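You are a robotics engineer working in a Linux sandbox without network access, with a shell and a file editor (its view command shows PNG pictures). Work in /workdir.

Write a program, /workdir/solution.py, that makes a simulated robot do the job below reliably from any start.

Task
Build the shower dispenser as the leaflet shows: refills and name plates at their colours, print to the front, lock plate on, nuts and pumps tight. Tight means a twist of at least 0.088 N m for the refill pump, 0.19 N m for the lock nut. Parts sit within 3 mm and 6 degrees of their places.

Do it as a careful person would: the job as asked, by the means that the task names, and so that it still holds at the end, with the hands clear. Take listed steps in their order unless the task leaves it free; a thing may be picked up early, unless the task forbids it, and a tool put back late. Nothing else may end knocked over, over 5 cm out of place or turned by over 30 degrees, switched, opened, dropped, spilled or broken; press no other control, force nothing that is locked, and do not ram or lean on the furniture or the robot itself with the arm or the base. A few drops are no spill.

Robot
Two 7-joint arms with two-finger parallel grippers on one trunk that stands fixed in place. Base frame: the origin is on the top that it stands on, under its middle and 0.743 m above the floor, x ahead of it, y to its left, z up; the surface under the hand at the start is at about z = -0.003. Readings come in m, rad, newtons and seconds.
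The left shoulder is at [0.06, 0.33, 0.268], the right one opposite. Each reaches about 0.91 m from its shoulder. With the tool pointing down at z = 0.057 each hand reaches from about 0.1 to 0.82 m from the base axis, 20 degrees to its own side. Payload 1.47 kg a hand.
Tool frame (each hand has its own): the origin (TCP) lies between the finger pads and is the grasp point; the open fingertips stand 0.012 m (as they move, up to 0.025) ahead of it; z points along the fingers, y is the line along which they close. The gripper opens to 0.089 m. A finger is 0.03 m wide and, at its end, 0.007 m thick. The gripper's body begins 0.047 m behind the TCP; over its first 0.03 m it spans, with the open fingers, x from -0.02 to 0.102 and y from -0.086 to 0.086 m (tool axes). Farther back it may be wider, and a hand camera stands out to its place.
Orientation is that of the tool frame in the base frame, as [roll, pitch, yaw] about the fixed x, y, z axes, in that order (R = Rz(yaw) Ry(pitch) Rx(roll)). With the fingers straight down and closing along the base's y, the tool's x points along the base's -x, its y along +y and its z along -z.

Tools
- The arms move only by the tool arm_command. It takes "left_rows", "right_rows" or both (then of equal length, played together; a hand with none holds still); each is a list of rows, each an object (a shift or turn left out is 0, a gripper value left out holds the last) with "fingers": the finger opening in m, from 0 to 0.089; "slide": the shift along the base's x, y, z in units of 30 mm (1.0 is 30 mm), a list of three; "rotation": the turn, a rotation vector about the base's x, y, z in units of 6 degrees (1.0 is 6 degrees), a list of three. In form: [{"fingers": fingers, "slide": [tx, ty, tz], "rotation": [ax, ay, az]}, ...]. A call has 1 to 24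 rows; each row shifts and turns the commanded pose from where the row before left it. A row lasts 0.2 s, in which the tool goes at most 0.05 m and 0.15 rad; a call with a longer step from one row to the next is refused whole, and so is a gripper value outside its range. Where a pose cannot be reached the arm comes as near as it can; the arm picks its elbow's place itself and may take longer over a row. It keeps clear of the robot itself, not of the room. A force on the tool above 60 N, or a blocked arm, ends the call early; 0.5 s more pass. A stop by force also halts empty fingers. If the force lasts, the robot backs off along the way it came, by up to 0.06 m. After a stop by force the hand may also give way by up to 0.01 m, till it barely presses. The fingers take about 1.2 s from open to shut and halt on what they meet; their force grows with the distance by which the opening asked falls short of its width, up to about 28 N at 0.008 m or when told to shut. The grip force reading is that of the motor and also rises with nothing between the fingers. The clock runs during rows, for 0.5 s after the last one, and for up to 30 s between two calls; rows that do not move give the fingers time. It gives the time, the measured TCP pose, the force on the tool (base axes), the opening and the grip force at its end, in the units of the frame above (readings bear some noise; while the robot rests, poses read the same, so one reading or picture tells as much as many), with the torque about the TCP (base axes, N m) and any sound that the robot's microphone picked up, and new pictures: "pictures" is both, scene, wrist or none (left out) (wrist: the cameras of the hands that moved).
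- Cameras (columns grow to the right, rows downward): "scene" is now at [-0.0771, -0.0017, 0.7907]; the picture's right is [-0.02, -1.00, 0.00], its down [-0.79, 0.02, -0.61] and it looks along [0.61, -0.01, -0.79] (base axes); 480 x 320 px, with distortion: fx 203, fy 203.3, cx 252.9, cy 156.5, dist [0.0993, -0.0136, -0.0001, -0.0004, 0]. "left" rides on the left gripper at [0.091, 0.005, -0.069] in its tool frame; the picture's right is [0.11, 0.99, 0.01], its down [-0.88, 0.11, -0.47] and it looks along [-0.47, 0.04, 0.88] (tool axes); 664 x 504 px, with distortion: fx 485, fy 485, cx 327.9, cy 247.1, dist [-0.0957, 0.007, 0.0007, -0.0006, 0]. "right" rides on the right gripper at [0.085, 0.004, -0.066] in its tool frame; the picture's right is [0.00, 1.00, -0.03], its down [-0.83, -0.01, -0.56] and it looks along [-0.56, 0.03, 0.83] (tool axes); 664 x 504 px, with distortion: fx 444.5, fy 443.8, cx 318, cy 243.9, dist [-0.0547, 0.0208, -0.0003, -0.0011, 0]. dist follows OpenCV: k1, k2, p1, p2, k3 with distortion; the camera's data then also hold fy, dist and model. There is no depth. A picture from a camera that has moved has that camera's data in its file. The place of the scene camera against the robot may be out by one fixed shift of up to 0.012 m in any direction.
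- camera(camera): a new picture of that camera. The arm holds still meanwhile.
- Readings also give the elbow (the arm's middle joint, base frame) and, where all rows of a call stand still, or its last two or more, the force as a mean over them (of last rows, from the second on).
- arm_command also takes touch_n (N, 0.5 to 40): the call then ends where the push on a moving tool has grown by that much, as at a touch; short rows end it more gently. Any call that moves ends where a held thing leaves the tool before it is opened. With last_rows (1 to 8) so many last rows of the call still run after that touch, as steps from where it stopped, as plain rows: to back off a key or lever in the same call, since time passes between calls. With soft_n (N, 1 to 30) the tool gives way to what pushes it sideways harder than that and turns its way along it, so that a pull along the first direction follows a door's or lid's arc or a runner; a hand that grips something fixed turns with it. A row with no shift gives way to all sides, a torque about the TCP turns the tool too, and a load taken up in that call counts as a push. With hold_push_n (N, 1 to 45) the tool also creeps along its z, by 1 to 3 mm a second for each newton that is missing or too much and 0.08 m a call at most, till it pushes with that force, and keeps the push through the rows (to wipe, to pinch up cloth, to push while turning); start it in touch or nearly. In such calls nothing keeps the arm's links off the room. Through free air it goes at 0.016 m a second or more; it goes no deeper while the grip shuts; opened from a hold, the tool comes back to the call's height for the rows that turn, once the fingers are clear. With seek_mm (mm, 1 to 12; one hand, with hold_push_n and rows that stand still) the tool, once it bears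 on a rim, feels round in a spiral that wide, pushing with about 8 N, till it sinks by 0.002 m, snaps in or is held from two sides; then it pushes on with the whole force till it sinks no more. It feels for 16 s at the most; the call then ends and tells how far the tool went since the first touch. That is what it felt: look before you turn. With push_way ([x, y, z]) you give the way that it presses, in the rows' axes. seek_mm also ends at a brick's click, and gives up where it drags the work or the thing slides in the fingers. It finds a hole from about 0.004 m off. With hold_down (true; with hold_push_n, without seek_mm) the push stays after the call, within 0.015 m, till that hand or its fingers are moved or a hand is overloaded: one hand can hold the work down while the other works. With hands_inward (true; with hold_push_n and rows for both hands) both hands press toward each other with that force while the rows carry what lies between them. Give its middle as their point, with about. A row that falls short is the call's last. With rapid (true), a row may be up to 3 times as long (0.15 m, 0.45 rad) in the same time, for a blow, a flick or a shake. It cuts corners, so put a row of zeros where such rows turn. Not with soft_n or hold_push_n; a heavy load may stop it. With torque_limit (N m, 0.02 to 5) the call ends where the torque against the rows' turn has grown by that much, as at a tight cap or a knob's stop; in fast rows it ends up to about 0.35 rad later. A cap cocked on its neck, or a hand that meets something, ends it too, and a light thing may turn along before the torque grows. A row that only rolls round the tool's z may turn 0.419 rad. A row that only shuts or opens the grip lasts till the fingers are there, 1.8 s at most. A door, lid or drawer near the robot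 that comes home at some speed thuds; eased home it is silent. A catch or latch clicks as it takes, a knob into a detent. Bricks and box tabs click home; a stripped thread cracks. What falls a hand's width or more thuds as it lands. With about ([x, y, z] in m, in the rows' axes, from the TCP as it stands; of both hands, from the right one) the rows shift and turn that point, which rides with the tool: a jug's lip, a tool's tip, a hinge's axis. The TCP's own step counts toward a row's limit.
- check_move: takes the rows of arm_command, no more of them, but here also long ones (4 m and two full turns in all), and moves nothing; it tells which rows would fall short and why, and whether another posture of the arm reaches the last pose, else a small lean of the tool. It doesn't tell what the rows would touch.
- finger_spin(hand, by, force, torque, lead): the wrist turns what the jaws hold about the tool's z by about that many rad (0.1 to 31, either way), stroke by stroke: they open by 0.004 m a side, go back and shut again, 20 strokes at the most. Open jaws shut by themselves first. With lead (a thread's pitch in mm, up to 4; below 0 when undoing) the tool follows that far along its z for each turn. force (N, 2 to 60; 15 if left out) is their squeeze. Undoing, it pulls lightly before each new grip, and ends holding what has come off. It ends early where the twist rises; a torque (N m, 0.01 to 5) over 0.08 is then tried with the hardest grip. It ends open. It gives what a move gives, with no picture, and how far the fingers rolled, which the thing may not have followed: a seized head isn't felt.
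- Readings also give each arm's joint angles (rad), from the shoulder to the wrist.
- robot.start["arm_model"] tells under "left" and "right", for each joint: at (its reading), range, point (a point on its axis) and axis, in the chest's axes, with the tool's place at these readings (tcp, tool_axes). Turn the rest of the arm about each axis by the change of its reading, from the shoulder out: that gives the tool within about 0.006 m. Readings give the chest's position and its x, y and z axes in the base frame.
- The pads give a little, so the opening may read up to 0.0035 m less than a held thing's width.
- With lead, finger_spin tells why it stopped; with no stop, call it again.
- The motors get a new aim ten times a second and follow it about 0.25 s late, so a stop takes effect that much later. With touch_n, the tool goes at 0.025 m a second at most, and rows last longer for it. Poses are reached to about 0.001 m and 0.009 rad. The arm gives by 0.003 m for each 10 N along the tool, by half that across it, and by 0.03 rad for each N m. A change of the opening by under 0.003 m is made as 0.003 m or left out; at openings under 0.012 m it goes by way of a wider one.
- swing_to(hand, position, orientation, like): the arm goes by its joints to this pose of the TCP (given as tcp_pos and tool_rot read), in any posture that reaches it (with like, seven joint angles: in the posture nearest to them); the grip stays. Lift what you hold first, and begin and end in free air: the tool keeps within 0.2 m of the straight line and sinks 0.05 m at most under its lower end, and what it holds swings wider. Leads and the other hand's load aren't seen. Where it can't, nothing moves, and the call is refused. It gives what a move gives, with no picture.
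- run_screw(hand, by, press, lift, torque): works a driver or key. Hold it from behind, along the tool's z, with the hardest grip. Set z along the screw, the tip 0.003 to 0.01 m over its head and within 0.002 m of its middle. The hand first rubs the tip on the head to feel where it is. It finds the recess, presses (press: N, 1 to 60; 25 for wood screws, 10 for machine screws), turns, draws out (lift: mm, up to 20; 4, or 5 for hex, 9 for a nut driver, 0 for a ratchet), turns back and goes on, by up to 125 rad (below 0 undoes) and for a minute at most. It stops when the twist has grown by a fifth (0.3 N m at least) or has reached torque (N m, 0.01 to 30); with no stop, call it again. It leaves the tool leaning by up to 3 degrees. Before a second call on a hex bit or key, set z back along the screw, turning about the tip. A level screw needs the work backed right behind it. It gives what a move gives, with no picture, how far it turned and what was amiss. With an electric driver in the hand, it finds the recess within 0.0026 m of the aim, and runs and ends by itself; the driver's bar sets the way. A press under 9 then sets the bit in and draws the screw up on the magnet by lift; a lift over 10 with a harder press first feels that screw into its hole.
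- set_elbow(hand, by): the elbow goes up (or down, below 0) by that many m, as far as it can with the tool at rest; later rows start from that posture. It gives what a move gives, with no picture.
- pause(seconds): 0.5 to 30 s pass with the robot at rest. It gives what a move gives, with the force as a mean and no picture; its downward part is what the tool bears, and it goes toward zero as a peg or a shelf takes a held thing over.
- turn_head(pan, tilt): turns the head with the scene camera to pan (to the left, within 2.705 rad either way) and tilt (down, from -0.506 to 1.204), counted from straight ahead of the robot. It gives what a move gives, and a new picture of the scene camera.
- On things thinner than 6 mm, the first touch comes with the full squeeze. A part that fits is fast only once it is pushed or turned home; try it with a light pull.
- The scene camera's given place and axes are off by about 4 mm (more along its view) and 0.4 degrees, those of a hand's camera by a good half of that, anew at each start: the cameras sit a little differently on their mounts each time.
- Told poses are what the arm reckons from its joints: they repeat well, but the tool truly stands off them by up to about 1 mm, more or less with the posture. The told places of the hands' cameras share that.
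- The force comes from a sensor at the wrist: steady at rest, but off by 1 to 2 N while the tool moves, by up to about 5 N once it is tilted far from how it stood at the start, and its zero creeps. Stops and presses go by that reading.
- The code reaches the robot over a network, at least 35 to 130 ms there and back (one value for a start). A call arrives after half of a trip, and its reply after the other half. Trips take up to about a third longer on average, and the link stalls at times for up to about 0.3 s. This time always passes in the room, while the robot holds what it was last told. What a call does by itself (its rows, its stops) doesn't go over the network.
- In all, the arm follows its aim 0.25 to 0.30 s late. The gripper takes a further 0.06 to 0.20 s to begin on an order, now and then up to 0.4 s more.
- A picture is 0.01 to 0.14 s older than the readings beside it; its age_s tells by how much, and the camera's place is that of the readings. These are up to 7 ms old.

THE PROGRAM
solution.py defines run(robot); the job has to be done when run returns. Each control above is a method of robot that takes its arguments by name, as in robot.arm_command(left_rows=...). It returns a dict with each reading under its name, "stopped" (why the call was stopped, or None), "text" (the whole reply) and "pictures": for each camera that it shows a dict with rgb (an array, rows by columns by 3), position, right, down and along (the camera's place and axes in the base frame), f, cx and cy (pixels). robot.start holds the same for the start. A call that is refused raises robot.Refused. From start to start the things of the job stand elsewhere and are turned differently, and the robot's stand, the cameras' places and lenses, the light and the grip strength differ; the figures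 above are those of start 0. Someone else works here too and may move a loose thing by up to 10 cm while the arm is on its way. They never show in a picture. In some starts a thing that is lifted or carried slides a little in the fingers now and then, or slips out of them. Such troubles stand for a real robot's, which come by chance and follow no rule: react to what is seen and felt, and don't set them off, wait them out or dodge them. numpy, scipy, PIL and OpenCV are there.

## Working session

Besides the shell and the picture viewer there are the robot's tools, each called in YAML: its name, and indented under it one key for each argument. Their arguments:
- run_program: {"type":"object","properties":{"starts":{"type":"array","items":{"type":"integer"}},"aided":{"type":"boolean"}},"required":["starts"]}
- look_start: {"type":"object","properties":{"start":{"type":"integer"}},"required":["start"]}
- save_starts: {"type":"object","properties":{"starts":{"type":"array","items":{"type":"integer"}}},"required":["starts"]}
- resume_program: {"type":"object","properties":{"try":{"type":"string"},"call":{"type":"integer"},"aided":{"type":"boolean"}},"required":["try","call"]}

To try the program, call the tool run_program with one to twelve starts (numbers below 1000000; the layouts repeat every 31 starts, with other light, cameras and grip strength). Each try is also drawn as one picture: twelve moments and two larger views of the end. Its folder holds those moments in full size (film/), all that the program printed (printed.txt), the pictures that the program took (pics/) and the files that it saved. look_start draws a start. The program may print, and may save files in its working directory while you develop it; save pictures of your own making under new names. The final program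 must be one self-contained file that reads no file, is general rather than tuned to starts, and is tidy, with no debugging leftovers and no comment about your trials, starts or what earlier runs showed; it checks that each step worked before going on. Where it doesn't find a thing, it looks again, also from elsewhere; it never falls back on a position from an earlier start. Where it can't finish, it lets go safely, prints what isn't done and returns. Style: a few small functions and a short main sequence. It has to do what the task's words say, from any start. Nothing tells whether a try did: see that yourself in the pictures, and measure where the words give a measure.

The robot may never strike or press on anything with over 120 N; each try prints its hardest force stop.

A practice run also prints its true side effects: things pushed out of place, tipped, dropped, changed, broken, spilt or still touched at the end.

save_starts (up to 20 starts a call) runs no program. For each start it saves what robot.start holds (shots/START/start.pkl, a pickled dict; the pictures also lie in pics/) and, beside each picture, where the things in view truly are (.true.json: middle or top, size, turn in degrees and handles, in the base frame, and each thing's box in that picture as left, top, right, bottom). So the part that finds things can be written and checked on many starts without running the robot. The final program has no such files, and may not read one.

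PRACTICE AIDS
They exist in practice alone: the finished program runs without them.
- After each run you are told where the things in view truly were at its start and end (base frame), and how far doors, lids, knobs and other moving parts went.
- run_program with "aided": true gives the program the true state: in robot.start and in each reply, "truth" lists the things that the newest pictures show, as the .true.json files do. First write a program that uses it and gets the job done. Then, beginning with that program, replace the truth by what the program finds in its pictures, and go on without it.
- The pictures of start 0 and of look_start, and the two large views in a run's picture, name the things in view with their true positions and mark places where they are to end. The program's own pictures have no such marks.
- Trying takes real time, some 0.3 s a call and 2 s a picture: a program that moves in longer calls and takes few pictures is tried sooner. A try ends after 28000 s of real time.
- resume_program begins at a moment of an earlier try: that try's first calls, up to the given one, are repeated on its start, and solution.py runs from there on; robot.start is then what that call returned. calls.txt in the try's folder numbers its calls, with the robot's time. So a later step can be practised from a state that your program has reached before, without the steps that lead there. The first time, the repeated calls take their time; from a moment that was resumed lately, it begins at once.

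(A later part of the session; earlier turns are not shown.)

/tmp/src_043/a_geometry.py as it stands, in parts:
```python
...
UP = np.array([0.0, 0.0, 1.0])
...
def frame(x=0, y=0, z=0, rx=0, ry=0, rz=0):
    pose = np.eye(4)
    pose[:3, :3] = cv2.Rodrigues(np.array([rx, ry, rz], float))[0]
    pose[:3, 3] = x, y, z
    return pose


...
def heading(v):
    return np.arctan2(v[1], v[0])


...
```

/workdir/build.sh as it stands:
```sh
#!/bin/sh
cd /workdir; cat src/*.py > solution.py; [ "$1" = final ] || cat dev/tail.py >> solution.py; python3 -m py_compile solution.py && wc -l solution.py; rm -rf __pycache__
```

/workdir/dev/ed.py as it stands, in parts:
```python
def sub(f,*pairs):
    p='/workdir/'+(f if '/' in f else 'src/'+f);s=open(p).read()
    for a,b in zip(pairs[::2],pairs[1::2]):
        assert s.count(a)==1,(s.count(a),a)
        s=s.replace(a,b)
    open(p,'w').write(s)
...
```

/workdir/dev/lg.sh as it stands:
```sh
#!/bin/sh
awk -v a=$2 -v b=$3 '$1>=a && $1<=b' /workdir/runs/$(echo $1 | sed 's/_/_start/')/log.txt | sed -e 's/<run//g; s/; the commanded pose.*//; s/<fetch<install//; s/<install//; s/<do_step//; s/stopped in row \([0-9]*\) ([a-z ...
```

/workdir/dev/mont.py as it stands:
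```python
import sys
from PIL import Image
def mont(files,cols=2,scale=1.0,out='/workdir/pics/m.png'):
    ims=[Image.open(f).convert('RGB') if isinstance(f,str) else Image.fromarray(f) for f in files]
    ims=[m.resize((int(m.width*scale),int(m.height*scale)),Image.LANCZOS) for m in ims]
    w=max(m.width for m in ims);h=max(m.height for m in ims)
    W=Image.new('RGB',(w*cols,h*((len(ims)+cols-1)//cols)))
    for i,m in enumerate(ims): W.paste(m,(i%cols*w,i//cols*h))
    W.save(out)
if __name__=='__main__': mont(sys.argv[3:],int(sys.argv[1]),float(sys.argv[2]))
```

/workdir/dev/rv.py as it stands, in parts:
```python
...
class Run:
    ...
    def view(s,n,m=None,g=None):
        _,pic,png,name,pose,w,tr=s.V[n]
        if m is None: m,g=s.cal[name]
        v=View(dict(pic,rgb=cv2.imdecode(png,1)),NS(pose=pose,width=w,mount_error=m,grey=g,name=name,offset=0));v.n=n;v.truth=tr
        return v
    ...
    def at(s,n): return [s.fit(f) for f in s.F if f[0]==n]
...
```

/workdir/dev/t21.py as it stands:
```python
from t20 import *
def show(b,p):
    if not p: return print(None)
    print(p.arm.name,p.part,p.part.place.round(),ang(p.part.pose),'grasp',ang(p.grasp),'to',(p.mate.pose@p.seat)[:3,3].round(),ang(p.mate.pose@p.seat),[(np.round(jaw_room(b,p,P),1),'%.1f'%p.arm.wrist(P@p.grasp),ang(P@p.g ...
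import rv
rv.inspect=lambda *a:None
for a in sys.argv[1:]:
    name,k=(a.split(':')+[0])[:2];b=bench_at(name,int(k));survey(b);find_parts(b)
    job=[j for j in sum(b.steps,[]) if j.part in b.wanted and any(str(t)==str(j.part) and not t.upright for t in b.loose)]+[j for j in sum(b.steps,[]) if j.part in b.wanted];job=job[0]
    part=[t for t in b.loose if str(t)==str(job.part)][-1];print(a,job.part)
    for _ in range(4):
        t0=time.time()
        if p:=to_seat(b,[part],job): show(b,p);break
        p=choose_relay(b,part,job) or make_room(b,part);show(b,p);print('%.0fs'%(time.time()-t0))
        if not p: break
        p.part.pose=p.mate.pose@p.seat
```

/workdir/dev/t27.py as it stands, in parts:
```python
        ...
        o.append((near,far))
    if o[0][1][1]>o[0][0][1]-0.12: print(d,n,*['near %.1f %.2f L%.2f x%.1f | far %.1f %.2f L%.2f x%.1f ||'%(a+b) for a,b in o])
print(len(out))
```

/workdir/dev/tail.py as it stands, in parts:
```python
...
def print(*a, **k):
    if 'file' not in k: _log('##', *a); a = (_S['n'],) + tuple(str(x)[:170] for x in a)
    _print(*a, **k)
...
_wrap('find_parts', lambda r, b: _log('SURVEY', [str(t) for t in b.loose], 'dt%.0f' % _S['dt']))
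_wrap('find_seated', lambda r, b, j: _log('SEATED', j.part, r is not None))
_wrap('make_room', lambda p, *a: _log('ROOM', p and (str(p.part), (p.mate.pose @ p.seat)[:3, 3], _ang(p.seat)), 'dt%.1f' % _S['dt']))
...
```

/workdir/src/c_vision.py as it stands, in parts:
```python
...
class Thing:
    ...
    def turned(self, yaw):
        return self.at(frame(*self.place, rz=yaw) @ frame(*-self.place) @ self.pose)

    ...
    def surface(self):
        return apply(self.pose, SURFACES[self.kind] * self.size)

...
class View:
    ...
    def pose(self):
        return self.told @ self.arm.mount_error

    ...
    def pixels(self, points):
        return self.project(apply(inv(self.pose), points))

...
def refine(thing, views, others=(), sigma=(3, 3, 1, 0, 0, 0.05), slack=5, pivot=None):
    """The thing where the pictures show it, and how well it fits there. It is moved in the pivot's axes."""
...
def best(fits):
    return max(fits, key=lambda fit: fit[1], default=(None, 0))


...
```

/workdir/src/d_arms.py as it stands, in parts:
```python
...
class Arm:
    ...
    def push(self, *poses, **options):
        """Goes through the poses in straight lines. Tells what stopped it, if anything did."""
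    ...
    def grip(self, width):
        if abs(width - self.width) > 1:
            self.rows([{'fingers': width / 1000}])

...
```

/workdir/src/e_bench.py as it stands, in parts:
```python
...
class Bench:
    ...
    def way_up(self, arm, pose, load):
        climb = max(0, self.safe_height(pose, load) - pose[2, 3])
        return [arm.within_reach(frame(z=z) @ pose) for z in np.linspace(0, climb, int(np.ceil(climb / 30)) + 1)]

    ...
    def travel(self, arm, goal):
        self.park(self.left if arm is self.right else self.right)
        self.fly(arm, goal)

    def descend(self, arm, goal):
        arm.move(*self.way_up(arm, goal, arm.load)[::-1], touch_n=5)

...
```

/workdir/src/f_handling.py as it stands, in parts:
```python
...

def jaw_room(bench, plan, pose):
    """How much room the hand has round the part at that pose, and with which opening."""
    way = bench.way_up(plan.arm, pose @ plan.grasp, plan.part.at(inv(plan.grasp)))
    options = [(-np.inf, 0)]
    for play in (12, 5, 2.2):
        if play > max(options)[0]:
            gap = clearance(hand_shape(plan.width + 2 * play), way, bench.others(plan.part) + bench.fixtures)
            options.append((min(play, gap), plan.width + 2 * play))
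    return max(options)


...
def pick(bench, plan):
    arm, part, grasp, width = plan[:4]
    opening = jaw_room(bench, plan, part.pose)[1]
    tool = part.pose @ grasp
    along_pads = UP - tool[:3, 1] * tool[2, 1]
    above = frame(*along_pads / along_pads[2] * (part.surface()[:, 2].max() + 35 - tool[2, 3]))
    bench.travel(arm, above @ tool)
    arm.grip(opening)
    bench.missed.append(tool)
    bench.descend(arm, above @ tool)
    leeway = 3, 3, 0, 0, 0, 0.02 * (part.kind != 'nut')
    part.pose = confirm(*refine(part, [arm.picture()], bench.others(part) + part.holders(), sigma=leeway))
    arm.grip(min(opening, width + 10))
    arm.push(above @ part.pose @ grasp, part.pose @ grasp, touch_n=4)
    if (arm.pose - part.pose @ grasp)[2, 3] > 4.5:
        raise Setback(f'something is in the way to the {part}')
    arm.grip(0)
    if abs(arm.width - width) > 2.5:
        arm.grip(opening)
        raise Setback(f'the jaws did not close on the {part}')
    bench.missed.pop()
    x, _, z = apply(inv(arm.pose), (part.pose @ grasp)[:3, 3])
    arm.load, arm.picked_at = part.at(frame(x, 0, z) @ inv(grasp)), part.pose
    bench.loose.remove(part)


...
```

View /workdir/pics/m.png

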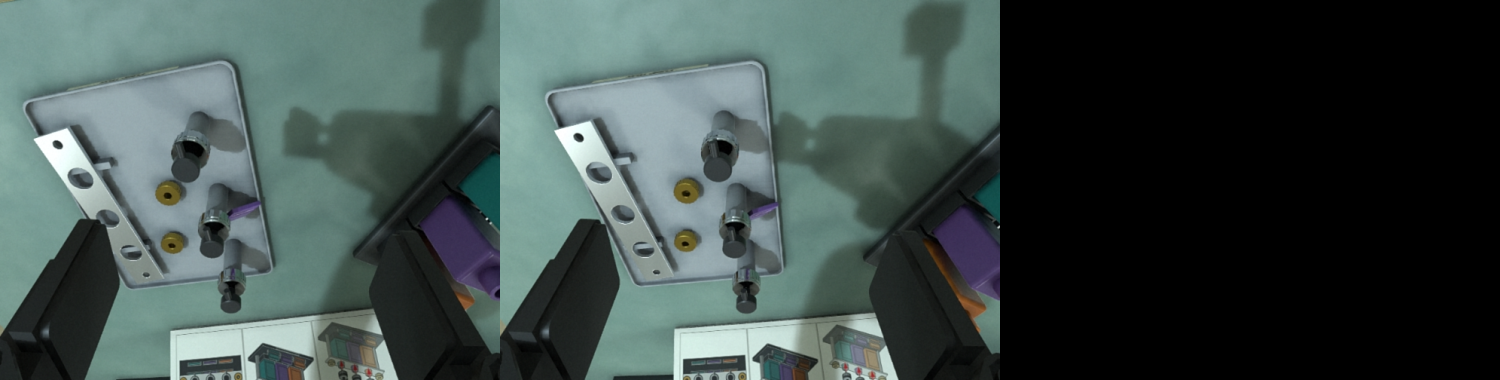

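```bash
cd /workdir && PYTHONPATH=dev python3 -B - <<'E'
from ed import *
sub('f_handling.py',
"""def jaw_room(bench, plan, pose):
    \"\"\"How much room the hand has round the part at that pose, and with which opening.\"\"\"
    way = bench.way_up(plan.arm, pose @ plan.grasp, plan.part.at(inv(plan.grasp)))
""",
"""def approach(part, grasp):
    \"\"\"The tool's pose just above the part, from where it slides along its pads to the grasp.\"\"\"
    tool = part.pose @ grasp
    way = UP - tool[:3, 1] * tool[2, 1]
    return frame(*way / way[2] * (part.surface()[:, 2].max() + 35 - tool[2, 3])) @ tool


def jaw_room(bench, plan, pose):
    \"\"\"How much room the hand has round the part at that pose, and with which opening.\"\"\"
    tool, above = pose @ plan.grasp, approach(plan.part.at(pose), plan.grasp)
    way = [tool, (tool + above) / 2] + bench.way_up(plan.arm, above, plan.part.at(inv(plan.grasp)))
""",
"""    tool = part.pose @ grasp
    along_pads = UP - tool[:3, 1] * tool[2, 1]
    above = frame(*along_pads / along_pads[2] * (part.surface()[:, 2].max() + 35 - tool[2, 3]))
    bench.travel(arm, above @ tool)
    arm.grip(opening)
    bench.missed.append(tool)
    bench.descend(arm, above @ tool)
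""",
"""    bench.travel(arm, approach(part, grasp))
    arm.grip(opening)
    bench.missed.append(part.pose @ grasp)
    bench.descend(arm, approach(part, grasp))
""",
"arm.push(above @ part.pose @ grasp, part.pose @ grasp, touch_n=4)","arm.push(approach(part, grasp), part.pose @ grasp, touch_n=4)")
sub('dev/tail.py',"j.part, r is not None)","j.part, j.part in b.mounted)")
E
./build.sh; rm -rf /tmp/src_045; cp -r src /tmp/src_045; cd dev; timeout 500 python3 -u -B t21.py 043_75:0 2>&1 | tail -4 | cut -c1-160
```

```text
1566 solution.py
043_75:0 orange refill
right orange refill [ 450. -232.   -5.] [80.  0.] grasp [  0. 180.] to [478.  35.   4.] [123.   0.] [(array([12. , 70.8]), '1.1', array([ 80., 180.])), (array([
```

run_program:
  starts: [81,85,86,87,89,90,91,92,93,94,95,96]

```text
start 81: the program ran to its end; ended at 1605 s after 859 calls; force stops 0; side effects: none; picture: runs/045_start81/film.png
truly, at the start (base frame, m): dispenser stand middle [0.525, 0.034, 0.06], turned -133.0 degrees; shampoo refill middle [0.592, -0.268, 0.056], turned -102.0 degrees; shampoo plate middle [0.539, -0.147, 0.011], turned 80.0 degrees; conditioner refill middle [0.525, -0.24, 0.056], turned -138.0 degrees; conditioner plate middle [0.427, -0.167, 0.011], turned 97.0 degrees; body wash refill middle [0.434, -0.246, 0.056], turned 30.0 degrees; body wash plate middle [0.626, -0.133, 0.011], turned 98.0 degrees; lock plate middle [0.49, 0.419, 0.01], turned -17.0 degrees; lock nut middle [0.521, 0.337, 0.003], turned 89.0 degrees; lock nut middle [0.437, 0.338, 0.003], turned -164.0 degrees; refill pump middle [0.574, 0.282, 0.045], turned 87.0 degrees; refill pump middle [0.488, 0.286, 0.045], turned 117.0 degrees; refill pump middle [0.401,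 0.291, 0.045], turned 87.0 degrees; pump tray middle [0.487, 0.348, 0.027], turned 87.0 degrees; bottle tray middle [0.529, -0.208, -0.002], turned 93.0 degrees; shower dispenser leaflet middle [0.202, 0.006, 0.124], turned 91.0 degrees
truly, at the end (base frame, m): dispenser stand middle [0.523, 0.036, 0.06], turned -133.0 degrees; shampoo refill middle [0.573, 0.068, 0.066], turned -135.0 degrees; shampoo plate middle [0.533, 0.106, 0.021], turned -134.0 degrees; conditioner refill middle [0.533, 0.026, 0.066], turned -134.0 degrees; conditioner plate middle [0.494, 0.064, 0.021], turned -133.0 degrees; body wash refill middle [0.494, -0.016, 0.066], turned -135.0 degrees; body wash plate middle [0.453, 0.021, 0.021], turned -134.0 degrees; lock plate middle [0.533, 0.025, 0.109], turned -134.0 degrees; lock nut middle [0.602, 0.099, 0.12], turned 62.0 degrees; lock nut middle [0.464, -0.047, 0.12], turned -22.0 degrees; refill pump middle [0.491, -0.013, 0.11], turned -134.0 degrees; refill pump middle [0.531, 0.028, 0.11], turned -132.0 degrees; refill pump middle [0.571, 0.07, 0.11], turned -135.0 degrees
857 The dispenser is built.
859 clock 1604.8 cpu 191

start 85: the program ran to its end; ended at 1618 s after 840 calls; force stops 0; side effects: none; picture: runs/045_start85/film.png
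truly, at the start (base frame, m): dispenser stand middle [0.552, -0.021, 0.066], turned -145.0 degrees; shampoo refill middle [0.504, -0.32, 0.062], turned 136.0 degrees; shampoo plate middle [0.5, -0.228, 0.016], turned 100.0 degrees; conditioner refill middle [0.429, -0.345, 0.062], turned 3.0 degrees; conditioner plate middle [0.585, -0.226, 0.016], turned 95.0 degrees; body wash refill middle [0.592, -0.315, 0.062], turned 6.0 degrees; body wash plate middle [0.416, -0.232, 0.016], turned 92.0 degrees; lock plate middle [0.536, 0.338, 0.015], turned 12.0 degrees; lock nut middle [0.544, 0.241, 0.008], turned -130.0 degrees; lock nut middle [0.473, 0.245, 0.008], turned -40.0 degrees; refill pump middle [0.6, 0.186, 0.051], turned 80.0 degrees; refill pump middle [0.513, 0.202, 0.051], turned 80.0 degrees; refill pump middle [0.426, 0.218, 0.051], turned 100.0 degrees; pump tray middle [0.521, 0.264, 0.032], turned 80.0 degrees; shower dispenser leaflet middle [0.21, -0.026, 0.128], turned 97.0 degrees; bottle tray middle [0.518, -0.278, 0.003], turned 91.0 degrees
truly, at the end (base frame, m): dispenser stand middle [0.552, -0.021, 0.066], turned -145.0 degrees; shampoo refill middle [0.609, 0.001, 0.073], turned -146.0 degrees; shampoo plate middle [0.577, 0.048, 0.027], turned -145.0 degrees; conditioner refill middle [0.56, -0.033, 0.073], turned -145.0 degrees; conditioner plate middle [0.529, 0.014, 0.027], turned -144.0 degrees; body wash refill middle [0.512, -0.066, 0.073], turned -145.0 degrees; body wash plate middle [0.479, -0.021, 0.027], turned -145.0 degrees; lock plate middle [0.56, -0.032, 0.117], turned -145.0 degrees; lock nut middle [0.645, 0.026, 0.127], turned 10.0 degrees; lock nut middle [0.476, -0.092, 0.127], turned 111.0 degrees; refill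 pump middle [0.51, -0.063, 0.118], turned -141.0 degrees; refill pump middle [0.558, -0.03, 0.118], turned -144.0 degrees; refill pump middle [0.607, 0.003, 0.118], turned -146.0 degrees
838 The dispenser is built.
840 clock 1618.2 cpu 218

start 86: the program ran to its end; ended at 1501 s after 830 calls; force stops 0; side effects: none; picture: runs/045_start86/film.png
truly, at the start (base frame, m): dispenser stand middle [0.473, 0.09, 0.064], turned 102.0 degrees; shampoo refill middle [0.601, -0.207, 0.06], turned -16.0 degrees; shampoo plate middle [0.57, -0.109, 0.014], turned -93.0 degrees; conditioner refill middle [0.512, -0.223, 0.06], turned -163.0 degrees; conditioner plate middle [0.516, -0.103, 0.014], turned 94.0 degrees; body wash refill middle [0.428, -0.227, 0.06], turned -162.0 degrees; body wash plate middle [0.401, -0.118, 0.014], turned 88.0 degrees; lock plate middle [0.539, 0.427, 0.013], turned 162.0 degrees; lock nut middle [0.538, 0.325, 0.005], turned -10.0 degrees; lock nut middle [0.46, 0.39, 0.005], turned 73.0 degrees; refill pump middle [0.562, 0.263, 0.049], turned 63.0 degrees; refill pump middle [0.482, 0.303, 0.049], turned 63.0 degrees; refill pump middle [0.403, 0.343, 0.049], turned 63.0 degrees; shower dispenser leaflet middle [0.171, 0.017, 0.126], turned 84.0 degrees; bottle tray middle [0.503, -0.165, 0.001], turned 92.0 degrees; pump tray middle [0.507, 0.36, 0.03], turned 63.0 degrees
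truly, at the end (base frame, m): dispenser stand middle [0.473, 0.09, 0.064], turned 102.0 degrees; shampoo refill middle [0.47, 0.029, 0.071], turned 101.0 degrees; shampoo plate middle [0.526, 0.04, 0.025], turned 102.0 degrees; conditioner refill middle [0.459, 0.087, 0.071], turned 101.0 degrees; conditioner plate middle [0.514, 0.098, 0.025], turned 102.0 degrees; body wash refill middle [0.448, 0.144, 0.071], turned 102.0 degrees; lock plate middle [0.459, 0.087, 0.115], turned 101.0 degrees; lock nut middle [0.438, 0.188, 0.125], turned 124.0 degrees; lock nut middle [0.48, -0.014, 0.125], turned -3.0 degrees; refill pump middle [0.451, 0.145, 0.116], turned 102.0 degrees; refill pump middle [0.463, 0.087, 0.116], turned 102.0 degrees; refill pump middle [0.474, 0.03, 0.116], turned 101.0 degrees
828 The dispenser is built.
830 clock 1500.8 cpu 183

start 87: the program ran to its end; ended at 1538 s after 798 calls; force stops 0; side effects: none; picture: runs/045_start87/film.png
truly, at the start (base frame, m): dispenser stand middle [0.436, -0.008, 0.063], turned 7.0 degrees; shampoo refill middle [0.525, -0.29, 0.059], turned -109.0 degrees; shampoo plate middle [0.445, -0.172, 0.015], turned 101.0 degrees; conditioner refill middle [0.353, -0.256, 0.059], turned -52.0 degrees; conditioner plate middle [0.366, -0.164, 0.015], turned 90.0 degrees; body wash refill middle [0.465, -0.245, 0.059], turned -18.0 degrees; body wash plate middle [0.555, -0.186, 0.015], turned -98.0 degrees; lock plate middle [0.518, 0.342, 0.013], turned -7.0 degrees; lock nut middle [0.524, 0.265, 0.006], turned 171.0 degrees; lock nut middle [0.485, 0.254, 0.006], turned -53.0 degrees; refill pump middle [0.563, 0.207, 0.044], turned 101.0 degrees; refill pump middle [0.505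, 0.212, 0.048], turned 84.0 degrees; refill pump middle [0.421, 0.221, 0.048], turned 74.0 degrees; pump tray middle [0.508, 0.272, 0.03], turned 84.0 degrees; shower dispenser leaflet middle [0.189, 0.045, 0.128], turned 79.0 degrees; bottle tray middle [0.457, -0.214, 0.002], turned 83.0 degrees
truly, at the end (base frame, m): dispenser stand middle [0.436, -0.007, 0.063], turned 7.0 degrees; shampoo refill middle [0.379, 0.001, 0.069], turned 7.0 degrees; shampoo plate middle [0.384, -0.054, 0.025], turned 7.0 degrees; conditioner refill middle [0.434, 0.007, 0.069], turned 6.0 degrees; conditioner plate middle [0.442, -0.046, 0.025], turned 8.0 degrees; body wash refill middle [0.49, 0.013, 0.069], turned 7.0 degrees; body wash plate middle [0.497, -0.039, 0.025], turned 7.0 degrees; lock plate middle [0.434, 0.007, 0.111], turned 7.0 degrees; lock nut middle [0.532, 0.019, 0.121], turned -165.0 degrees; lock nut middle [0.337, -0.006, 0.121], turned -84.0 degrees; refill pump middle [0.379, -0.003, 0.112], turned 5.0 degrees; refill pump middle [0.435, 0.004, 0.112], turned 5.0 degrees; refill pump middle [0.49, 0.01, 0.112], turned 4.0 degrees
796 The dispenser is built.
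798 clock 1538.2 cpu 185

start 89: the program ran to its end; ended at 1777 s after 939 calls; force stops 0; side effects: none; picture: runs/045_start89/film.png
truly, at the start (base frame, m): dispenser stand middle [0.513, 0.056, 0.068], turned -29.0 degrees; shampoo refill middle [0.362, -0.226, 0.064], turned -66.0 degrees; shampoo plate middle [0.48, -0.136, 0.019], turned -89.0 degrees; conditioner refill middle [0.531, -0.242, 0.064], turned -156.0 degrees; conditioner plate middle [0.355, -0.138, 0.019], turned -104.0 degrees; body wash refill middle [0.449, -0.223, 0.064], turned -34.0 degrees; body wash plate middle [0.555, -0.141, 0.019], turned -92.0 degrees; lock plate middle [0.529, 0.362, 0.018], turned 175.0 degrees; lock nut middle [0.555, 0.26, 0.011], turned 27.0 degrees; lock nut middle [0.462, 0.288, 0.011], turned 144.0 degrees; refill pump middle [0.595, 0.219, 0.053], turned 79.0 degrees; refill pump middle [0.51, 0.237, 0.053], turned 105.0 degrees; refill pump middle [0.425, 0.254, 0.053], turned 79.0 degrees; bottle tray middle [0.467, -0.189, 0.006], turned 88.0 degrees; pump tray middle [0.518, 0.297, 0.035], turned 79.0 degrees; shower dispenser leaflet middle [0.2, 0.07, 0.132], turned 86.0 degrees
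truly, at the end (base frame, m): dispenser stand middle [0.512, 0.059, 0.068], turned -30.0 degrees; shampoo refill middle [0.47, 0.1, 0.075], turned -30.0 degrees; shampoo plate middle [0.441, 0.052, 0.03], turned -30.0 degrees; conditioner refill middle [0.52, 0.071, 0.075], turned -30.0 degrees; conditioner plate middle [0.491, 0.023, 0.03], turned -30.0 degrees; body wash refill middle [0.57, 0.041, 0.075], turned -30.0 degrees; body wash plate middle [0.543, -0.006, 0.03], turned -30.0 degrees; lock plate middle [0.52, 0.071, 0.118], turned 150.0 degrees; lock nut middle [0.432, 0.121, 0.128], turned -88.0 degrees; lock nut middle [0.607, 0.02, 0.128], turned 58.0 degrees; refill pump middle [0.468, 0.097, 0.119], turned -29.0 degrees; refill pump middle [0.518, 0.068, 0.119], turned -29.0 degrees; refill pump middle [0.568, 0.038, 0.119], turned -29.0 degrees
937 The dispenser is built.
939 clock 1777.1 cpu 195

start 90: the program ran to its end; ended at 1603 s after 847 calls; force stops 0; side effects: none; picture: runs/045_start90/film.png
truly, at the start (base frame, m): dispenser stand middle [0.497, -0.127, 0.057], turned 51.0 degrees; shampoo refill middle [0.506, -0.39, 0.053], turned -137.0 degrees; shampoo plate middle [0.51, -0.289, 0.011], turned 90.0 degrees; conditioner refill middle [0.575, -0.424, 0.053], turned 165.0 degrees; conditioner plate middle [0.396, -0.32, 0.011], turned -102.0 degrees; body wash refill middle [0.401, -0.391, 0.053], turned 23.0 degrees; body wash plate middle [0.589, -0.318, 0.011], turned 106.0 degrees; lock plate middle [0.519, 0.241, 0.01], turned -8.0 degrees; lock nut middle [0.572, 0.173, 0.003], turned -162.0 degrees; lock nut middle [0.47, 0.189, 0.003], turned -169.0 degrees; refill pump middle [0.602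, 0.121, 0.043], turned 91.0 degrees; refill pump middle [0.522, 0.119, 0.043], turned 91.0 degrees; refill pump middle [0.442, 0.117, 0.043], turned 59.0 degrees; pump tray middle [0.517, 0.176, 0.026], turned 91.0 degrees; bottle tray middle [0.494, -0.36, -0.001], turned 90.0 degrees; shower dispenser leaflet middle [0.218, -0.019, 0.125], turned 80.0 degrees
truly, at the end (base frame, m): dispenser stand middle [0.495, -0.126, 0.057], turned 51.0 degrees; shampoo refill middle [0.451, -0.158, 0.062], turned 50.0 degrees; shampoo plate middle [0.49, -0.191, 0.021], turned 51.0 degrees; conditioner refill middle [0.484, -0.117, 0.062], turned 50.0 degrees; conditioner plate middle [0.524, -0.15, 0.021], turned 51.0 degrees; body wash refill middle [0.519, -0.077, 0.062], turned 51.0 degrees; body wash plate middle [0.558, -0.108, 0.021], turned 51.0 degrees; lock plate middle [0.485, -0.117, 0.102], turned -130.0 degrees; lock nut middle [0.543, -0.045, 0.112], turned 166.0 degrees; lock nut middle [0.426, -0.19, 0.112], turned -48.0 degrees; refill pump middle [0.521, -0.079, 0.103], turned 51.0 degrees; refill pump middle [0.487, -0.119, 0.103], turned 53.0 degrees; refill pump middle [0.453, -0.16, 0.103], turned 53.0 degrees
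845 The dispenser is built.
847 clock 1602.9 cpu 215

start 91: the program ran to its end; ended at 1895 s after 1061 calls; force stops 0; side effects: none; picture: runs/045_start91/film.png
truly, at the start (base frame, m): dispenser stand middle [0.522, -0.08, 0.06], turned 149.0 degrees; shampoo refill middle [0.439, -0.387, 0.056], turned -148.0 degrees; shampoo plate middle [0.501, -0.3, 0.015], turned -71.0 degrees; conditioner refill middle [0.598, -0.399, 0.056], turned -149.0 degrees; conditioner plate middle [0.431, -0.307, 0.015], turned 98.0 degrees; body wash refill middle [0.515, -0.4, 0.056], turned 30.0 degrees; body wash plate middle [0.58, -0.281, 0.015], turned 118.0 degrees; lock plate middle [0.495, 0.249, 0.013], turned 0.0 degrees; lock nut middle [0.543, 0.175, 0.007], turned 128.0 degrees; lock nut middle [0.476, 0.186, 0.007], turned -32.0 degrees; refill pump middle [0.6, 0.141, 0.046], turned 98.0 degrees; refill pump middle [0.52, 0.13, 0.046], turned 98.0 degrees; refill pump middle [0.44, 0.119, 0.046], turned 129.0 degrees; pump tray middle [0.509, 0.186, 0.029], turned 98.0 degrees; bottle tray middle [0.528, -0.351, 0.002], turned 99.0 degrees; shower dispenser leaflet middle [0.204, -0.012, 0.128], turned 92.0 degrees
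truly, at the end (base frame, m): dispenser stand middle [0.521, -0.08, 0.06], turned 149.0 degrees; shampoo refill middle [0.56, -0.12, 0.066], turned 148.0 degrees; conditioner refill middle [0.514, -0.092, 0.066], turned 147.0 degrees; body wash refill middle [0.468, -0.063, 0.066], turned 147.0 degrees; lock plate middle [0.513, -0.091, 0.106], turned -32.0 degrees; lock nut middle [0.434, -0.043, 0.116], turned 136.0 degrees; lock nut middle [0.594, -0.141, 0.115], turned 162.0 degrees; refill pump middle [0.47, -0.061, 0.107], turned 149.0 degrees; refill pump middle [0.515, -0.089, 0.107], turned 160.0 degrees; refill pump middle [0.561, -0.117, 0.107], turned 150.0 degrees
1059 The dispenser is built.
1061 clock 1894.7 cpu 189

start 92: the program ran to its end; ended at 1841 s after 1008 calls; force stops 0; side effects: none; picture: runs/045_start92/film.png
truly, at the start (base frame, m): dispenser stand middle [0.561, -0.052, 0.066], turned 16.0 degrees; shampoo refill middle [0.383, -0.35, 0.062], turned 152.0 degrees; shampoo plate middle [0.487, -0.252, 0.016], turned -93.0 degrees; conditioner refill middle [0.571, -0.354, 0.062], turned 8.0 degrees; conditioner plate middle [0.597, -0.254, 0.016], turned 85.0 degrees; body wash refill middle [0.475, -0.365, 0.062], turned 159.0 degrees; body wash plate middle [0.397, -0.257, 0.016], turned -94.0 degrees; lock plate middle [0.536, 0.32, 0.015], turned -11.0 degrees; lock nut middle [0.546, 0.234, 0.007], turned -26.0 degrees; lock nut middle [0.479, 0.279, 0.007], turned -3.0 degrees; refill pump middle [0.604, 0.175, 0.051], turned 101.0 degrees; refill pump middle [0.516, 0.19, 0.051], turned 80.0 degrees; refill pump middle [0.428, 0.205, 0.051], turned 98.0 degrees; shower dispenser leaflet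 middle [0.217, 0.013, 0.128], turned 81.0 degrees; bottle tray middle [0.496, -0.306, 0.003], turned 88.0 degrees; pump tray middle [0.523, 0.253, 0.032], turned 80.0 degrees
truly, at the end (base frame, m): dispenser stand middle [0.559, -0.052, 0.066], turned 16.0 degrees; shampoo refill middle [0.498, -0.053, 0.073], turned 16.0 degrees; shampoo plate middle [0.513, -0.109, 0.027], turned 16.0 degrees; conditioner refill middle [0.555, -0.037, 0.073], turned 16.0 degrees; conditioner plate middle [0.571, -0.092, 0.027], turned 16.0 degrees; body wash refill middle [0.612, -0.021, 0.073], turned 14.0 degrees; body wash plate middle [0.628, -0.075, 0.027], turned 16.0 degrees; lock plate middle [0.554, -0.037, 0.117], turned 16.0 degrees; lock nut middle [0.455, -0.066, 0.128], turned -85.0 degrees; lock nut middle [0.654, -0.009, 0.128], turned -89.0 degrees; refill pump middle [0.499, -0.056, 0.118], turned 17.0 degrees; refill pump middle [0.556, -0.04, 0.118], turned 16.0 degrees; refill pump middle [0.613, -0.024, 0.118], turned 16.0 degrees
1006 The dispenser is built.
1008 clock 1840.7 cpu 190

start 93: the program ran to its end; ended at 1521 s after 769 calls; force stops 0; side effects: none; picture: runs/045_start93/film.png
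truly, at the start (base frame, m): dispenser stand middle [0.497, 0.024, 0.064], turned -102.0 degrees; shampoo refill middle [0.453, -0.269, 0.06], turned 56.0 degrees; shampoo plate middle [0.529, -0.191, 0.016], turned -89.0 degrees; conditioner refill middle [0.539, -0.302, 0.06], turned -58.0 degrees; conditioner plate middle [0.476, -0.184, 0.016], turned 90.0 degrees; body wash refill middle [0.375, -0.295, 0.06], turned 3.0 degrees; body wash plate middle [0.368, -0.192, 0.016], turned -91.0 degrees; lock plate middle [0.533, 0.33, 0.015], turned -13.0 degrees; lock nut middle [0.553, 0.265, 0.008], turned 67.0 degrees; lock nut middle [0.49, 0.285, 0.008], turned 121.0 degrees; refill pump middle [0.629, 0.214, 0.049], turned 78.0 degrees; refill pump middle [0.545, 0.209, 0.049], turned 118.0 degrees; refill pump middle [0.462, 0.204, 0.049], turned 112.0 degrees; bottle tray middle [0.467, -0.236, 0.004], turned 92.0 degrees; pump tray middle [0.538, 0.267, 0.031], turned 93.0 degrees; shower dispenser leaflet middle [0.198, 0.042, 0.129], turned 85.0 degrees
truly, at the end (base frame, m): dispenser stand middle [0.494, 0.028, 0.064], turned -103.0 degrees; shampoo refill middle [0.52, 0.079, 0.069], turned -104.0 degrees; shampoo plate middle [0.468, 0.092, 0.026], turned -102.0 degrees; conditioner refill middle [0.507, 0.025, 0.069], turned -105.0 degrees; conditioner plate middle [0.456, 0.036, 0.026], turned -103.0 degrees; body wash refill middle [0.495, -0.03, 0.069], turned -105.0 degrees; body wash plate middle [0.444, -0.018, 0.026], turned -103.0 degrees; lock plate middle [0.507, 0.026, 0.111], turned 77.0 degrees; lock nut middle [0.529, 0.12, 0.121], turned -130.0 degrees; lock nut middle [0.486, -0.07, 0.121], turned -110.0 degrees; refill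 pump middle [0.517, 0.08, 0.112], turned -103.0 degrees; refill pump middle [0.504, 0.026, 0.112], turned -102.0 degrees; refill pump middle [0.492, -0.029, 0.112], turned -101.0 degrees
306 Once more, as the lock plate does not go into its seat.
767 The dispenser is built.
769 clock 1520.7 cpu 186

start 94: the program ran to its end; ended at 1492 s after 788 calls; force stops 0; side effects: none; picture: runs/045_start94/film.png
truly, at the start (base frame, m): dispenser stand middle [0.515, -0.001, 0.064], turned -89.0 degrees; shampoo refill middle [0.466, -0.318, 0.06], turned 17.0 degrees; shampoo plate middle [0.379, -0.206, 0.015], turned -105.0 degrees; conditioner refill middle [0.38, -0.311, 0.06], turned -144.0 degrees; conditioner plate middle [0.472, -0.225, 0.015], turned -81.0 degrees; body wash refill middle [0.552, -0.317, 0.06], turned 103.0 degrees; body wash plate middle [0.558, -0.205, 0.015], turned -104.0 degrees; lock plate middle [0.503, 0.334, 0.014], turned -7.0 degrees; lock nut middle [0.573, 0.276, 0.006], turned -1.0 degrees; lock nut middle [0.461, 0.246, 0.006], turned 134.0 degrees; refill pump middle [0.622, 0.237, 0.049], turned 107.0 degrees; refill pump middle [0.54, 0.211, 0.049], turned 76.0 degrees; refill pump middle [0.458, 0.185, 0.049], turned 107.0 degrees; bottle tray middle [0.486, -0.27, 0.002], turned 91.0 degrees; shower dispenser leaflet middle [0.179, 0.022, 0.127], turned 87.0 degrees; pump tray middle [0.518, 0.268, 0.03], turned 107.0 degrees
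truly, at the end (base frame, m): dispenser stand middle [0.515, -0.001, 0.064], turned -89.0 degrees; shampoo refill middle [0.529, 0.056, 0.07], turned -89.0 degrees; shampoo plate middle [0.473, 0.056, 0.025], turned -88.0 degrees; conditioner refill middle [0.529, 0.0, 0.07], turned -89.0 degrees; conditioner plate middle [0.474, -0.002, 0.025], turned -89.0 degrees; body wash refill middle [0.53, -0.058, 0.07], turned -89.0 degrees; body wash plate middle [0.476, -0.06, 0.025], turned -89.0 degrees; lock plate middle [0.53, -0.001, 0.113], turned 91.0 degrees; lock nut middle [0.527, 0.099, 0.123], turned -152.0 degrees; lock nut middle [0.531, -0.101, 0.123], turned -19.0 degrees; refill pump middle [0.525, 0.056, 0.114], turned -90.0 degrees; refill pump middle [0.526, 0.0, 0.114], turned -90.0 degrees; refill pump middle [0.527, -0.058, 0.114], turned -90.0 degrees
786 The dispenser is built.
788 clock 1491.6 cpu 185

start 95: the program ran to its end; ended at 1594 s after 835 calls; force stops 0; side effects: none; picture: runs/045_start95/film.png
truly, at the start (base frame, m): dispenser stand middle [0.522, -0.11, 0.064], turned 176.0 degrees; shampoo refill middle [0.38, -0.366, 0.06], turned -144.0 degrees; shampoo plate middle [0.465, -0.278, 0.014], turned -80.0 degrees; conditioner refill middle [0.568, -0.354, 0.06], turned -178.0 degrees; conditioner plate middle [0.387, -0.275, 0.014], turned 95.0 degrees; body wash refill middle [0.497, -0.367, 0.06], turned 43.0 degrees; body wash plate middle [0.554, -0.282, 0.014], turned 110.0 degrees; lock plate middle [0.528, 0.259, 0.012], turned -13.0 degrees; lock nut middle [0.554, 0.196, 0.005], turned -43.0 degrees; lock nut middle [0.473, 0.185, 0.005], turned 140.0 degrees; refill pump middle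 [0.596, 0.113, 0.049], turned 82.0 degrees; refill pump middle [0.508, 0.125, 0.049], turned 82.0 degrees; refill pump middle [0.42, 0.137, 0.049], turned 82.0 degrees; shower dispenser leaflet middle [0.192, 0.032, 0.126], turned 89.0 degrees; bottle tray middle [0.48, -0.32, 0.0], turned 95.0 degrees; pump tray middle [0.513, 0.188, 0.03], turned 82.0 degrees
truly, at the end (base frame, m): dispenser stand middle [0.522, -0.11, 0.064], turned 176.0 degrees; shampoo refill middle [0.58, -0.129, 0.07], turned 176.0 degrees; conditioner refill middle [0.521, -0.125, 0.07], turned 176.0 degrees; body wash refill middle [0.462, -0.12, 0.07], turned 176.0 degrees; lock plate middle [0.521, -0.125, 0.115], turned -4.0 degrees; lock nut middle [0.418, -0.118, 0.125], turned -109.0 degrees; refill pump middle [0.462, -0.116, 0.116], turned 179.0 degrees; refill pump middle [0.521, -0.122, 0.116], turned 178.0 degrees; refill pump middle [0.58, -0.126, 0.116], turned 175.0 degrees
833 The dispenser is built.
835 clock 1593.7 cpu 181

start 96: the program ran to its end; ended at 2930 s after 1415 calls; force stops 0; side effects: none; picture: runs/045_start96/film.png
truly, at the start (base frame, m): dispenser stand middle [0.582, -0.073, 0.062], turned 169.0 degrees; shampoo refill middle [0.587, -0.335, 0.058], turned 134.0 degrees; shampoo plate middle [0.599, -0.249, 0.017], turned 85.0 degrees; conditioner refill middle [0.513, -0.324, 0.058], turned 108.0 degrees; conditioner plate middle [0.414, -0.232, 0.017], turned 74.0 degrees; body wash refill middle [0.419, -0.305, 0.058], turned -50.0 degrees; body wash plate middle [0.499, -0.255, 0.017], turned -100.0 degrees; lock plate middle [0.534, 0.274, 0.016], turned -179.0 degrees; lock nut middle [0.559, 0.199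, 0.009], turned 124.0 degrees; lock nut middle [0.483, 0.207, 0.009], turned 130.0 degrees; refill pump middle [0.612, 0.159, 0.048], turned 62.0 degrees; refill pump middle [0.533, 0.16, 0.048], turned 100.0 degrees; refill pump middle [0.454, 0.16, 0.048], turned 90.0 degrees; pump tray middle [0.53, 0.216, 0.031], turned 90.0 degrees; bottle tray middle [0.505, -0.287, 0.005], turned 83.0 degrees; shower dispenser leaflet middle [0.233, -0.028, 0.131], turned 82.0 degrees
truly, at the end (base frame, m): dispenser stand middle [0.505, 0.375, 0.068], turned 31.0 degrees; shampoo refill middle [0.453, 0.36, 0.077], turned 30.0 degrees; shampoo plate middle [0.477, 0.314, 0.038], turned 31.0 degrees; conditioner refill middle [0.499, 0.387, 0.072], turned 31.0 degrees; conditioner plate middle [0.522, 0.341, 0.034], turned 31.0 degrees; body wash refill middle [0.544, 0.413, 0.068], turned 30.0 degrees; body wash plate middle [0.568, 0.367, 0.03], turned 31.0 degrees; lock plate middle [0.501, 0.391, 0.112], turned 30.0 degrees; lock nut middle [0.58, 0.437, 0.114], turned 139.0 degrees; lock nut middle [0.421, 0.344, 0.128], turned 161.0 degrees; refill pump middle [0.547, 0.414, 0.109], turned 31.0 degrees; refill pump middle [0.503, 0.387, 0.113], turned 30.0 degrees; refill pump middle [0.456, 0.36, 0.117], turned 28.0 degrees
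212 Once more, as the orange name plate slipped out of the fingers.
486 Once more, as the brass nut does not go into its seat.
1129 Once more, as the jaws did not close on the pump.
1173 Once more, as the stand is not where it was expected.
1214 Once more, as the stand is not where it was expected.
1254 Once more, as the stand is not where it was expected.
1294 Once more, as the stand is not where it was expected.
1334 Once more, as the stand is not where it was expected.
1374 Once more, as the stand is not where it was expected.
1414 Stopped, as the stand is not where it was expected. Not fitted: pump.
1415 clock 2929.4 cpu 571
```

```bash
cd /workdir && sh dev/lg.sh 045_96 1108 1138 140 | grep -v "picture\|SETBACK\|FREED" | tail -28; sh dev/lg.sh 045_91 640 1061 130 | grep "check_seat<fasten pump\|DONE\|held_fast" | grep -v "held_fast.*F \[.*, -\?[01]\.[0-9]\]"
```

```text
1108 2256 move<wind_up<screw l [527.2 -79.4 163.2] y169.6 F [0.0, -1.2, 0.2] T 0.0 w46.0 
1109 2258 roll<wind_up<screw l [527. -79.9 162.4] y-10.7 F [0.1, -1.3, 0.0] T -0.01 w46.0 
1110 2260 grip<clamp<screw l [527.5 -79.5 162.1] y-10.8 F [0.1, -0.9, 0.0] T -0.02 w20.4 
1111 2262 roll<screw<fasten l [527. -79.6 161.8] y-92.0 F [-0.3, 0.0, -0.3] T -0.08 w20.4 STOP9 torque
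1112 2264 grip<tighten<screw l [527. -79.6 161.8] y-92.0 F [0.1, -0.7, -0.2] T -0.02 w20.4 
1113 2265 roll<tighten<screw l [527. -79.5 161.8] y-93.2 F [0.0, -1.1, 0.0] T 0.06 w20.4 
1114 2266 roll<tighten<screw l [527. -79.5 161.7] y-94.7 F [0.0, -1.6, -0.1] T 0.06 w20.4 
1115 2267 roll<tighten<screw l [527. -79.5 161.7] y-96.0 F [-0.2, -1.3, -0.1] T 0.05 w20.4 
1116 2268 roll<tighten<screw l [527. -79.5 161.7] y-97.6 F [-0.1, -1.6, -0.1] T 0.05 w20.4 
1117 2268 roll<tighten<screw l [527. -79.5 161.7] y-99.0 F [-0.5, -1.4, -0.2] T 0.06 w20.4 
1118 2269 roll<tighten<screw l [527. -79.5 161.7] y-100.3 F [-0.7, -2.0, 0.1] T 0.14 w20.4 
1120 2271 roll<tighten<screw l [526.9 -79.4 161.7] y-101.5 F [-1.1, -1.5, 0.1] T 0.16 w20.4 
1122 2274 roll<tighten<screw l [526.8 -79.4 161.7] y-102.8 F [-0.7, -1.0, 0.2] T 0.21 w20.4 
1124 2276 grip<screw<fasten l [526.8 -79.4 161.6] y-103.4 F [-0.3, -1.2, 0.0] T -0.01 w46.4 
1126 2277 FIT check_seat<fasten pump 0.79 [526.7 -79.8 113.6] [145.9 0. ] d [-0.3 -0.4 0.2] [0. 0. -1.3]
1127 2279 move<wind_up<unscrew l [526.4 -79.4 162.8] y-103.4 F [0.0, -1.1, 0.1] T -0.01 w46.4 
1128 2280 roll<wind_up<unscrew l [526.7 -79.4 163.1] y-138.3 F [0.0, -0.9, 0.0] T 0.0 w46.4 
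1129 2282 grip<clamp<unscrew l [525.7 -79.6 162.5] y-137.5 F [-2.9, 0.0, 0.0] T 0.44 w22.0 
1129 2282 ## Once more, as the jaws did not close on the pump.
1130 2284 move<fly<park l [526.8 -79.6 218.4] y-138.2 F [-0.5, -1.4, -12.7] T -0.01 w20.8 
1131 2288 swing<fly<park l [285.3 370.4 558.6] y45.9 F [0.3, -1.2, -12.8] T -0.01 w20.8 [-0.2 -0.5 0. 1.5 0. 2.2 0.6] 
1132 2290 swing<fly<travel r [479.7 -109.6 339.8] y90.1 F [-0.8, 0.0, 0.1] T 0.01 w46.8 [0.3 -0. 0.2 1.7 0. 1.4 -1.1] 
1133 2292 grip<look<look_over r [479.8 -109.9 339.8] y90.0 F [-0.9, -0.4, -0.2] T 0.01 w88.4 
1136 2296 swing<fly<travel r [610.6 -239.7 339.8] y-0.2 F [-0.6, -0.6, -0.1] T 0.02 w88.4 [0.2 0.3 -0. 1.4 0. 1.5 0.2] 
663 1242 FIT check_seat<fasten pump 0.76 [560.6 -120.5 111.6] [150.9 0. ] d [-0. -0.9 -0.1] [0. 0. -4.2]
663 1242 DONE pump
745 1390 FIT check_seat<fasten pump 0.75 [515.2 -92.3 111.7] [143.3 0. ] d [0.2 -0.7 0.1] [0. 0. 0.]
867 1573 FIT check_seat<fasten pump 0.74 [514.6 -91.4 111.5] [150.6 0. ] d [-0.6 0.3 -0.2] [0. 0. 0.6]
867 1573 DONE pump
950 1722 FIT check_seat<fasten pump 0.79 [469.5 -63.7 111.5] [154. 0.] d [-2.4 -0.8 -0.2] [0. 0. -0.9]
1059 1891 FIT check_seat<fasten pump 0.78 [468.8 -63.5 111.6] [148.1 0. ] d [-0.4 -0.9 -0.1] [0. 0. 4.3]
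1059 1891 DONE pump
```

```bash
cd /workdir && sh dev/lg.sh 045_91 836 869 110 | grep -v "picture\|SETBACK\|FREED" | sed 's/roll<//; s/<screw//; s/ l \[[^]]*\]//' | tail -22; cd dev; python3 -B - <<'E'
from rv import *
R=Run('045_91');ims=[]
p=np.array([515,-91,140.])
for n in [745,867]+[k for k in R.V if 867<k<1060 and norm(R.V[k][4][:2,3]-p[:2])<130]:
    v=R.view(n);c=v.pixels(p[None])[0];h=int(60*v.lens['f']/norm(v.pose[:3,3]-p))
    im=cv2.resize((255*(cv2.getRectSubPix(v.lens['rgb'],(2*h,2*h),tuple(map(float,c)))/255)**0.6).astype(np.uint8),(250,250),interpolation=cv2.INTER_AREA)
    t=R.at(867)[0].res
    s,f=best(refine(t.turned(y),[v],(),sigma=(1,1,.5,0,0,.05)) for y in (0,.1,-.1,.2,-.2))
    print(n,'%.1f %.2f'%(np.degrees(heading(s.pose[:,0])),f));cv2.putText(im,str(n),(3,15),0,0.5,(255,0,0));ims.append(im)
mont(ims[:5],5)
E
```

```text
838 1543 tighten y-96.7 F [0.1, -0.6, 0.1] T 0.12 w20.4 
840 1545 tighten y-98.1 F [-0.1, -1.0, 0.0] T 0.11 w20.4 
842 1547 tighten y-99.6 F [-0.1, -1.0, -0.1] T 0.11 w20.4 
844 1549 tighten y-101.0 F [-0.4, -0.5, 0.1] T 0.12 w20.4 
846 1551 tighten y-102.4 F [-0.1, -0.6, -0.1] T -0.01 w20.4 
847 1552 grip<wind_up y-102.5 F [0.0, -0.7, 0.0] T -0.02 w47.3 
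848 1553 move<wind_up y-102.5 F [0.1, -0.6, -0.2] T -0.02 w47.3 
849 1556 wind_up y77.6 F [0.3, -0.8, -0.3] T 0.0 w47.3 
850 1557 grip<clamp y77.6 F [-0.2, -0.7, -0.2] T 0.0 w20.4 
851 1558 screw<fasten y76.6 F [-0.2, -0.8, -0.1] T -0.13 w20.8 STOP2 torque
852 1559 grip<tighten y76.6 F [0.0, -0.7, -0.2] T -0.02 w20.8 
853 1560 tighten y75.5 F [0.0, -0.8, -0.2] T 0.13 w20.8 
855 1562 tighten y74.1 F [0.3, -0.5, -0.1] T 0.12 w20.8 
857 1564 tighten y72.6 F [0.1, -0.4, -0.1] T 0.13 w20.8 
859 1566 tighten y71.2 F [0.1, -0.7, -0.2] T 0.12 w20.8 
861 1567 tighten y69.9 F [0.1, -0.9, -0.3] T 0.13 w20.8 
863 1569 tighten y68.9 F [-0.2, -1.0, -0.2] T 0.34 w20.8 
865 1572 grip<fasten y68.2 F [0.0, -0.7, -0.3] T -0.01 w47.3 
867 1573 FIT check_seat<fasten pump 0.74 [514.6 -91.4 111.5] [150.6 0. ] d [-0.6 0.3 -0.2] [0. 0. 0.6]
867 1573 DONE pump
868 1574 move<fly<travel y68.2 F [0.0, -0.5, -0.2] T -0.01 w47.3 
869 1580 swing<fly<travel y-171.6 F [0.2, -0.8, 0.0] T 0.0 w47.3 [0.6 -0. -0.1 2.1 -0. 1
745 139.3 0.69
867 160.5 0.74
889 158.0 0.67
893 157.7 0.51
950 159.8 0.71
994 159.9 0.80
999 160.1 0.81
1059 159.9 0.68
```

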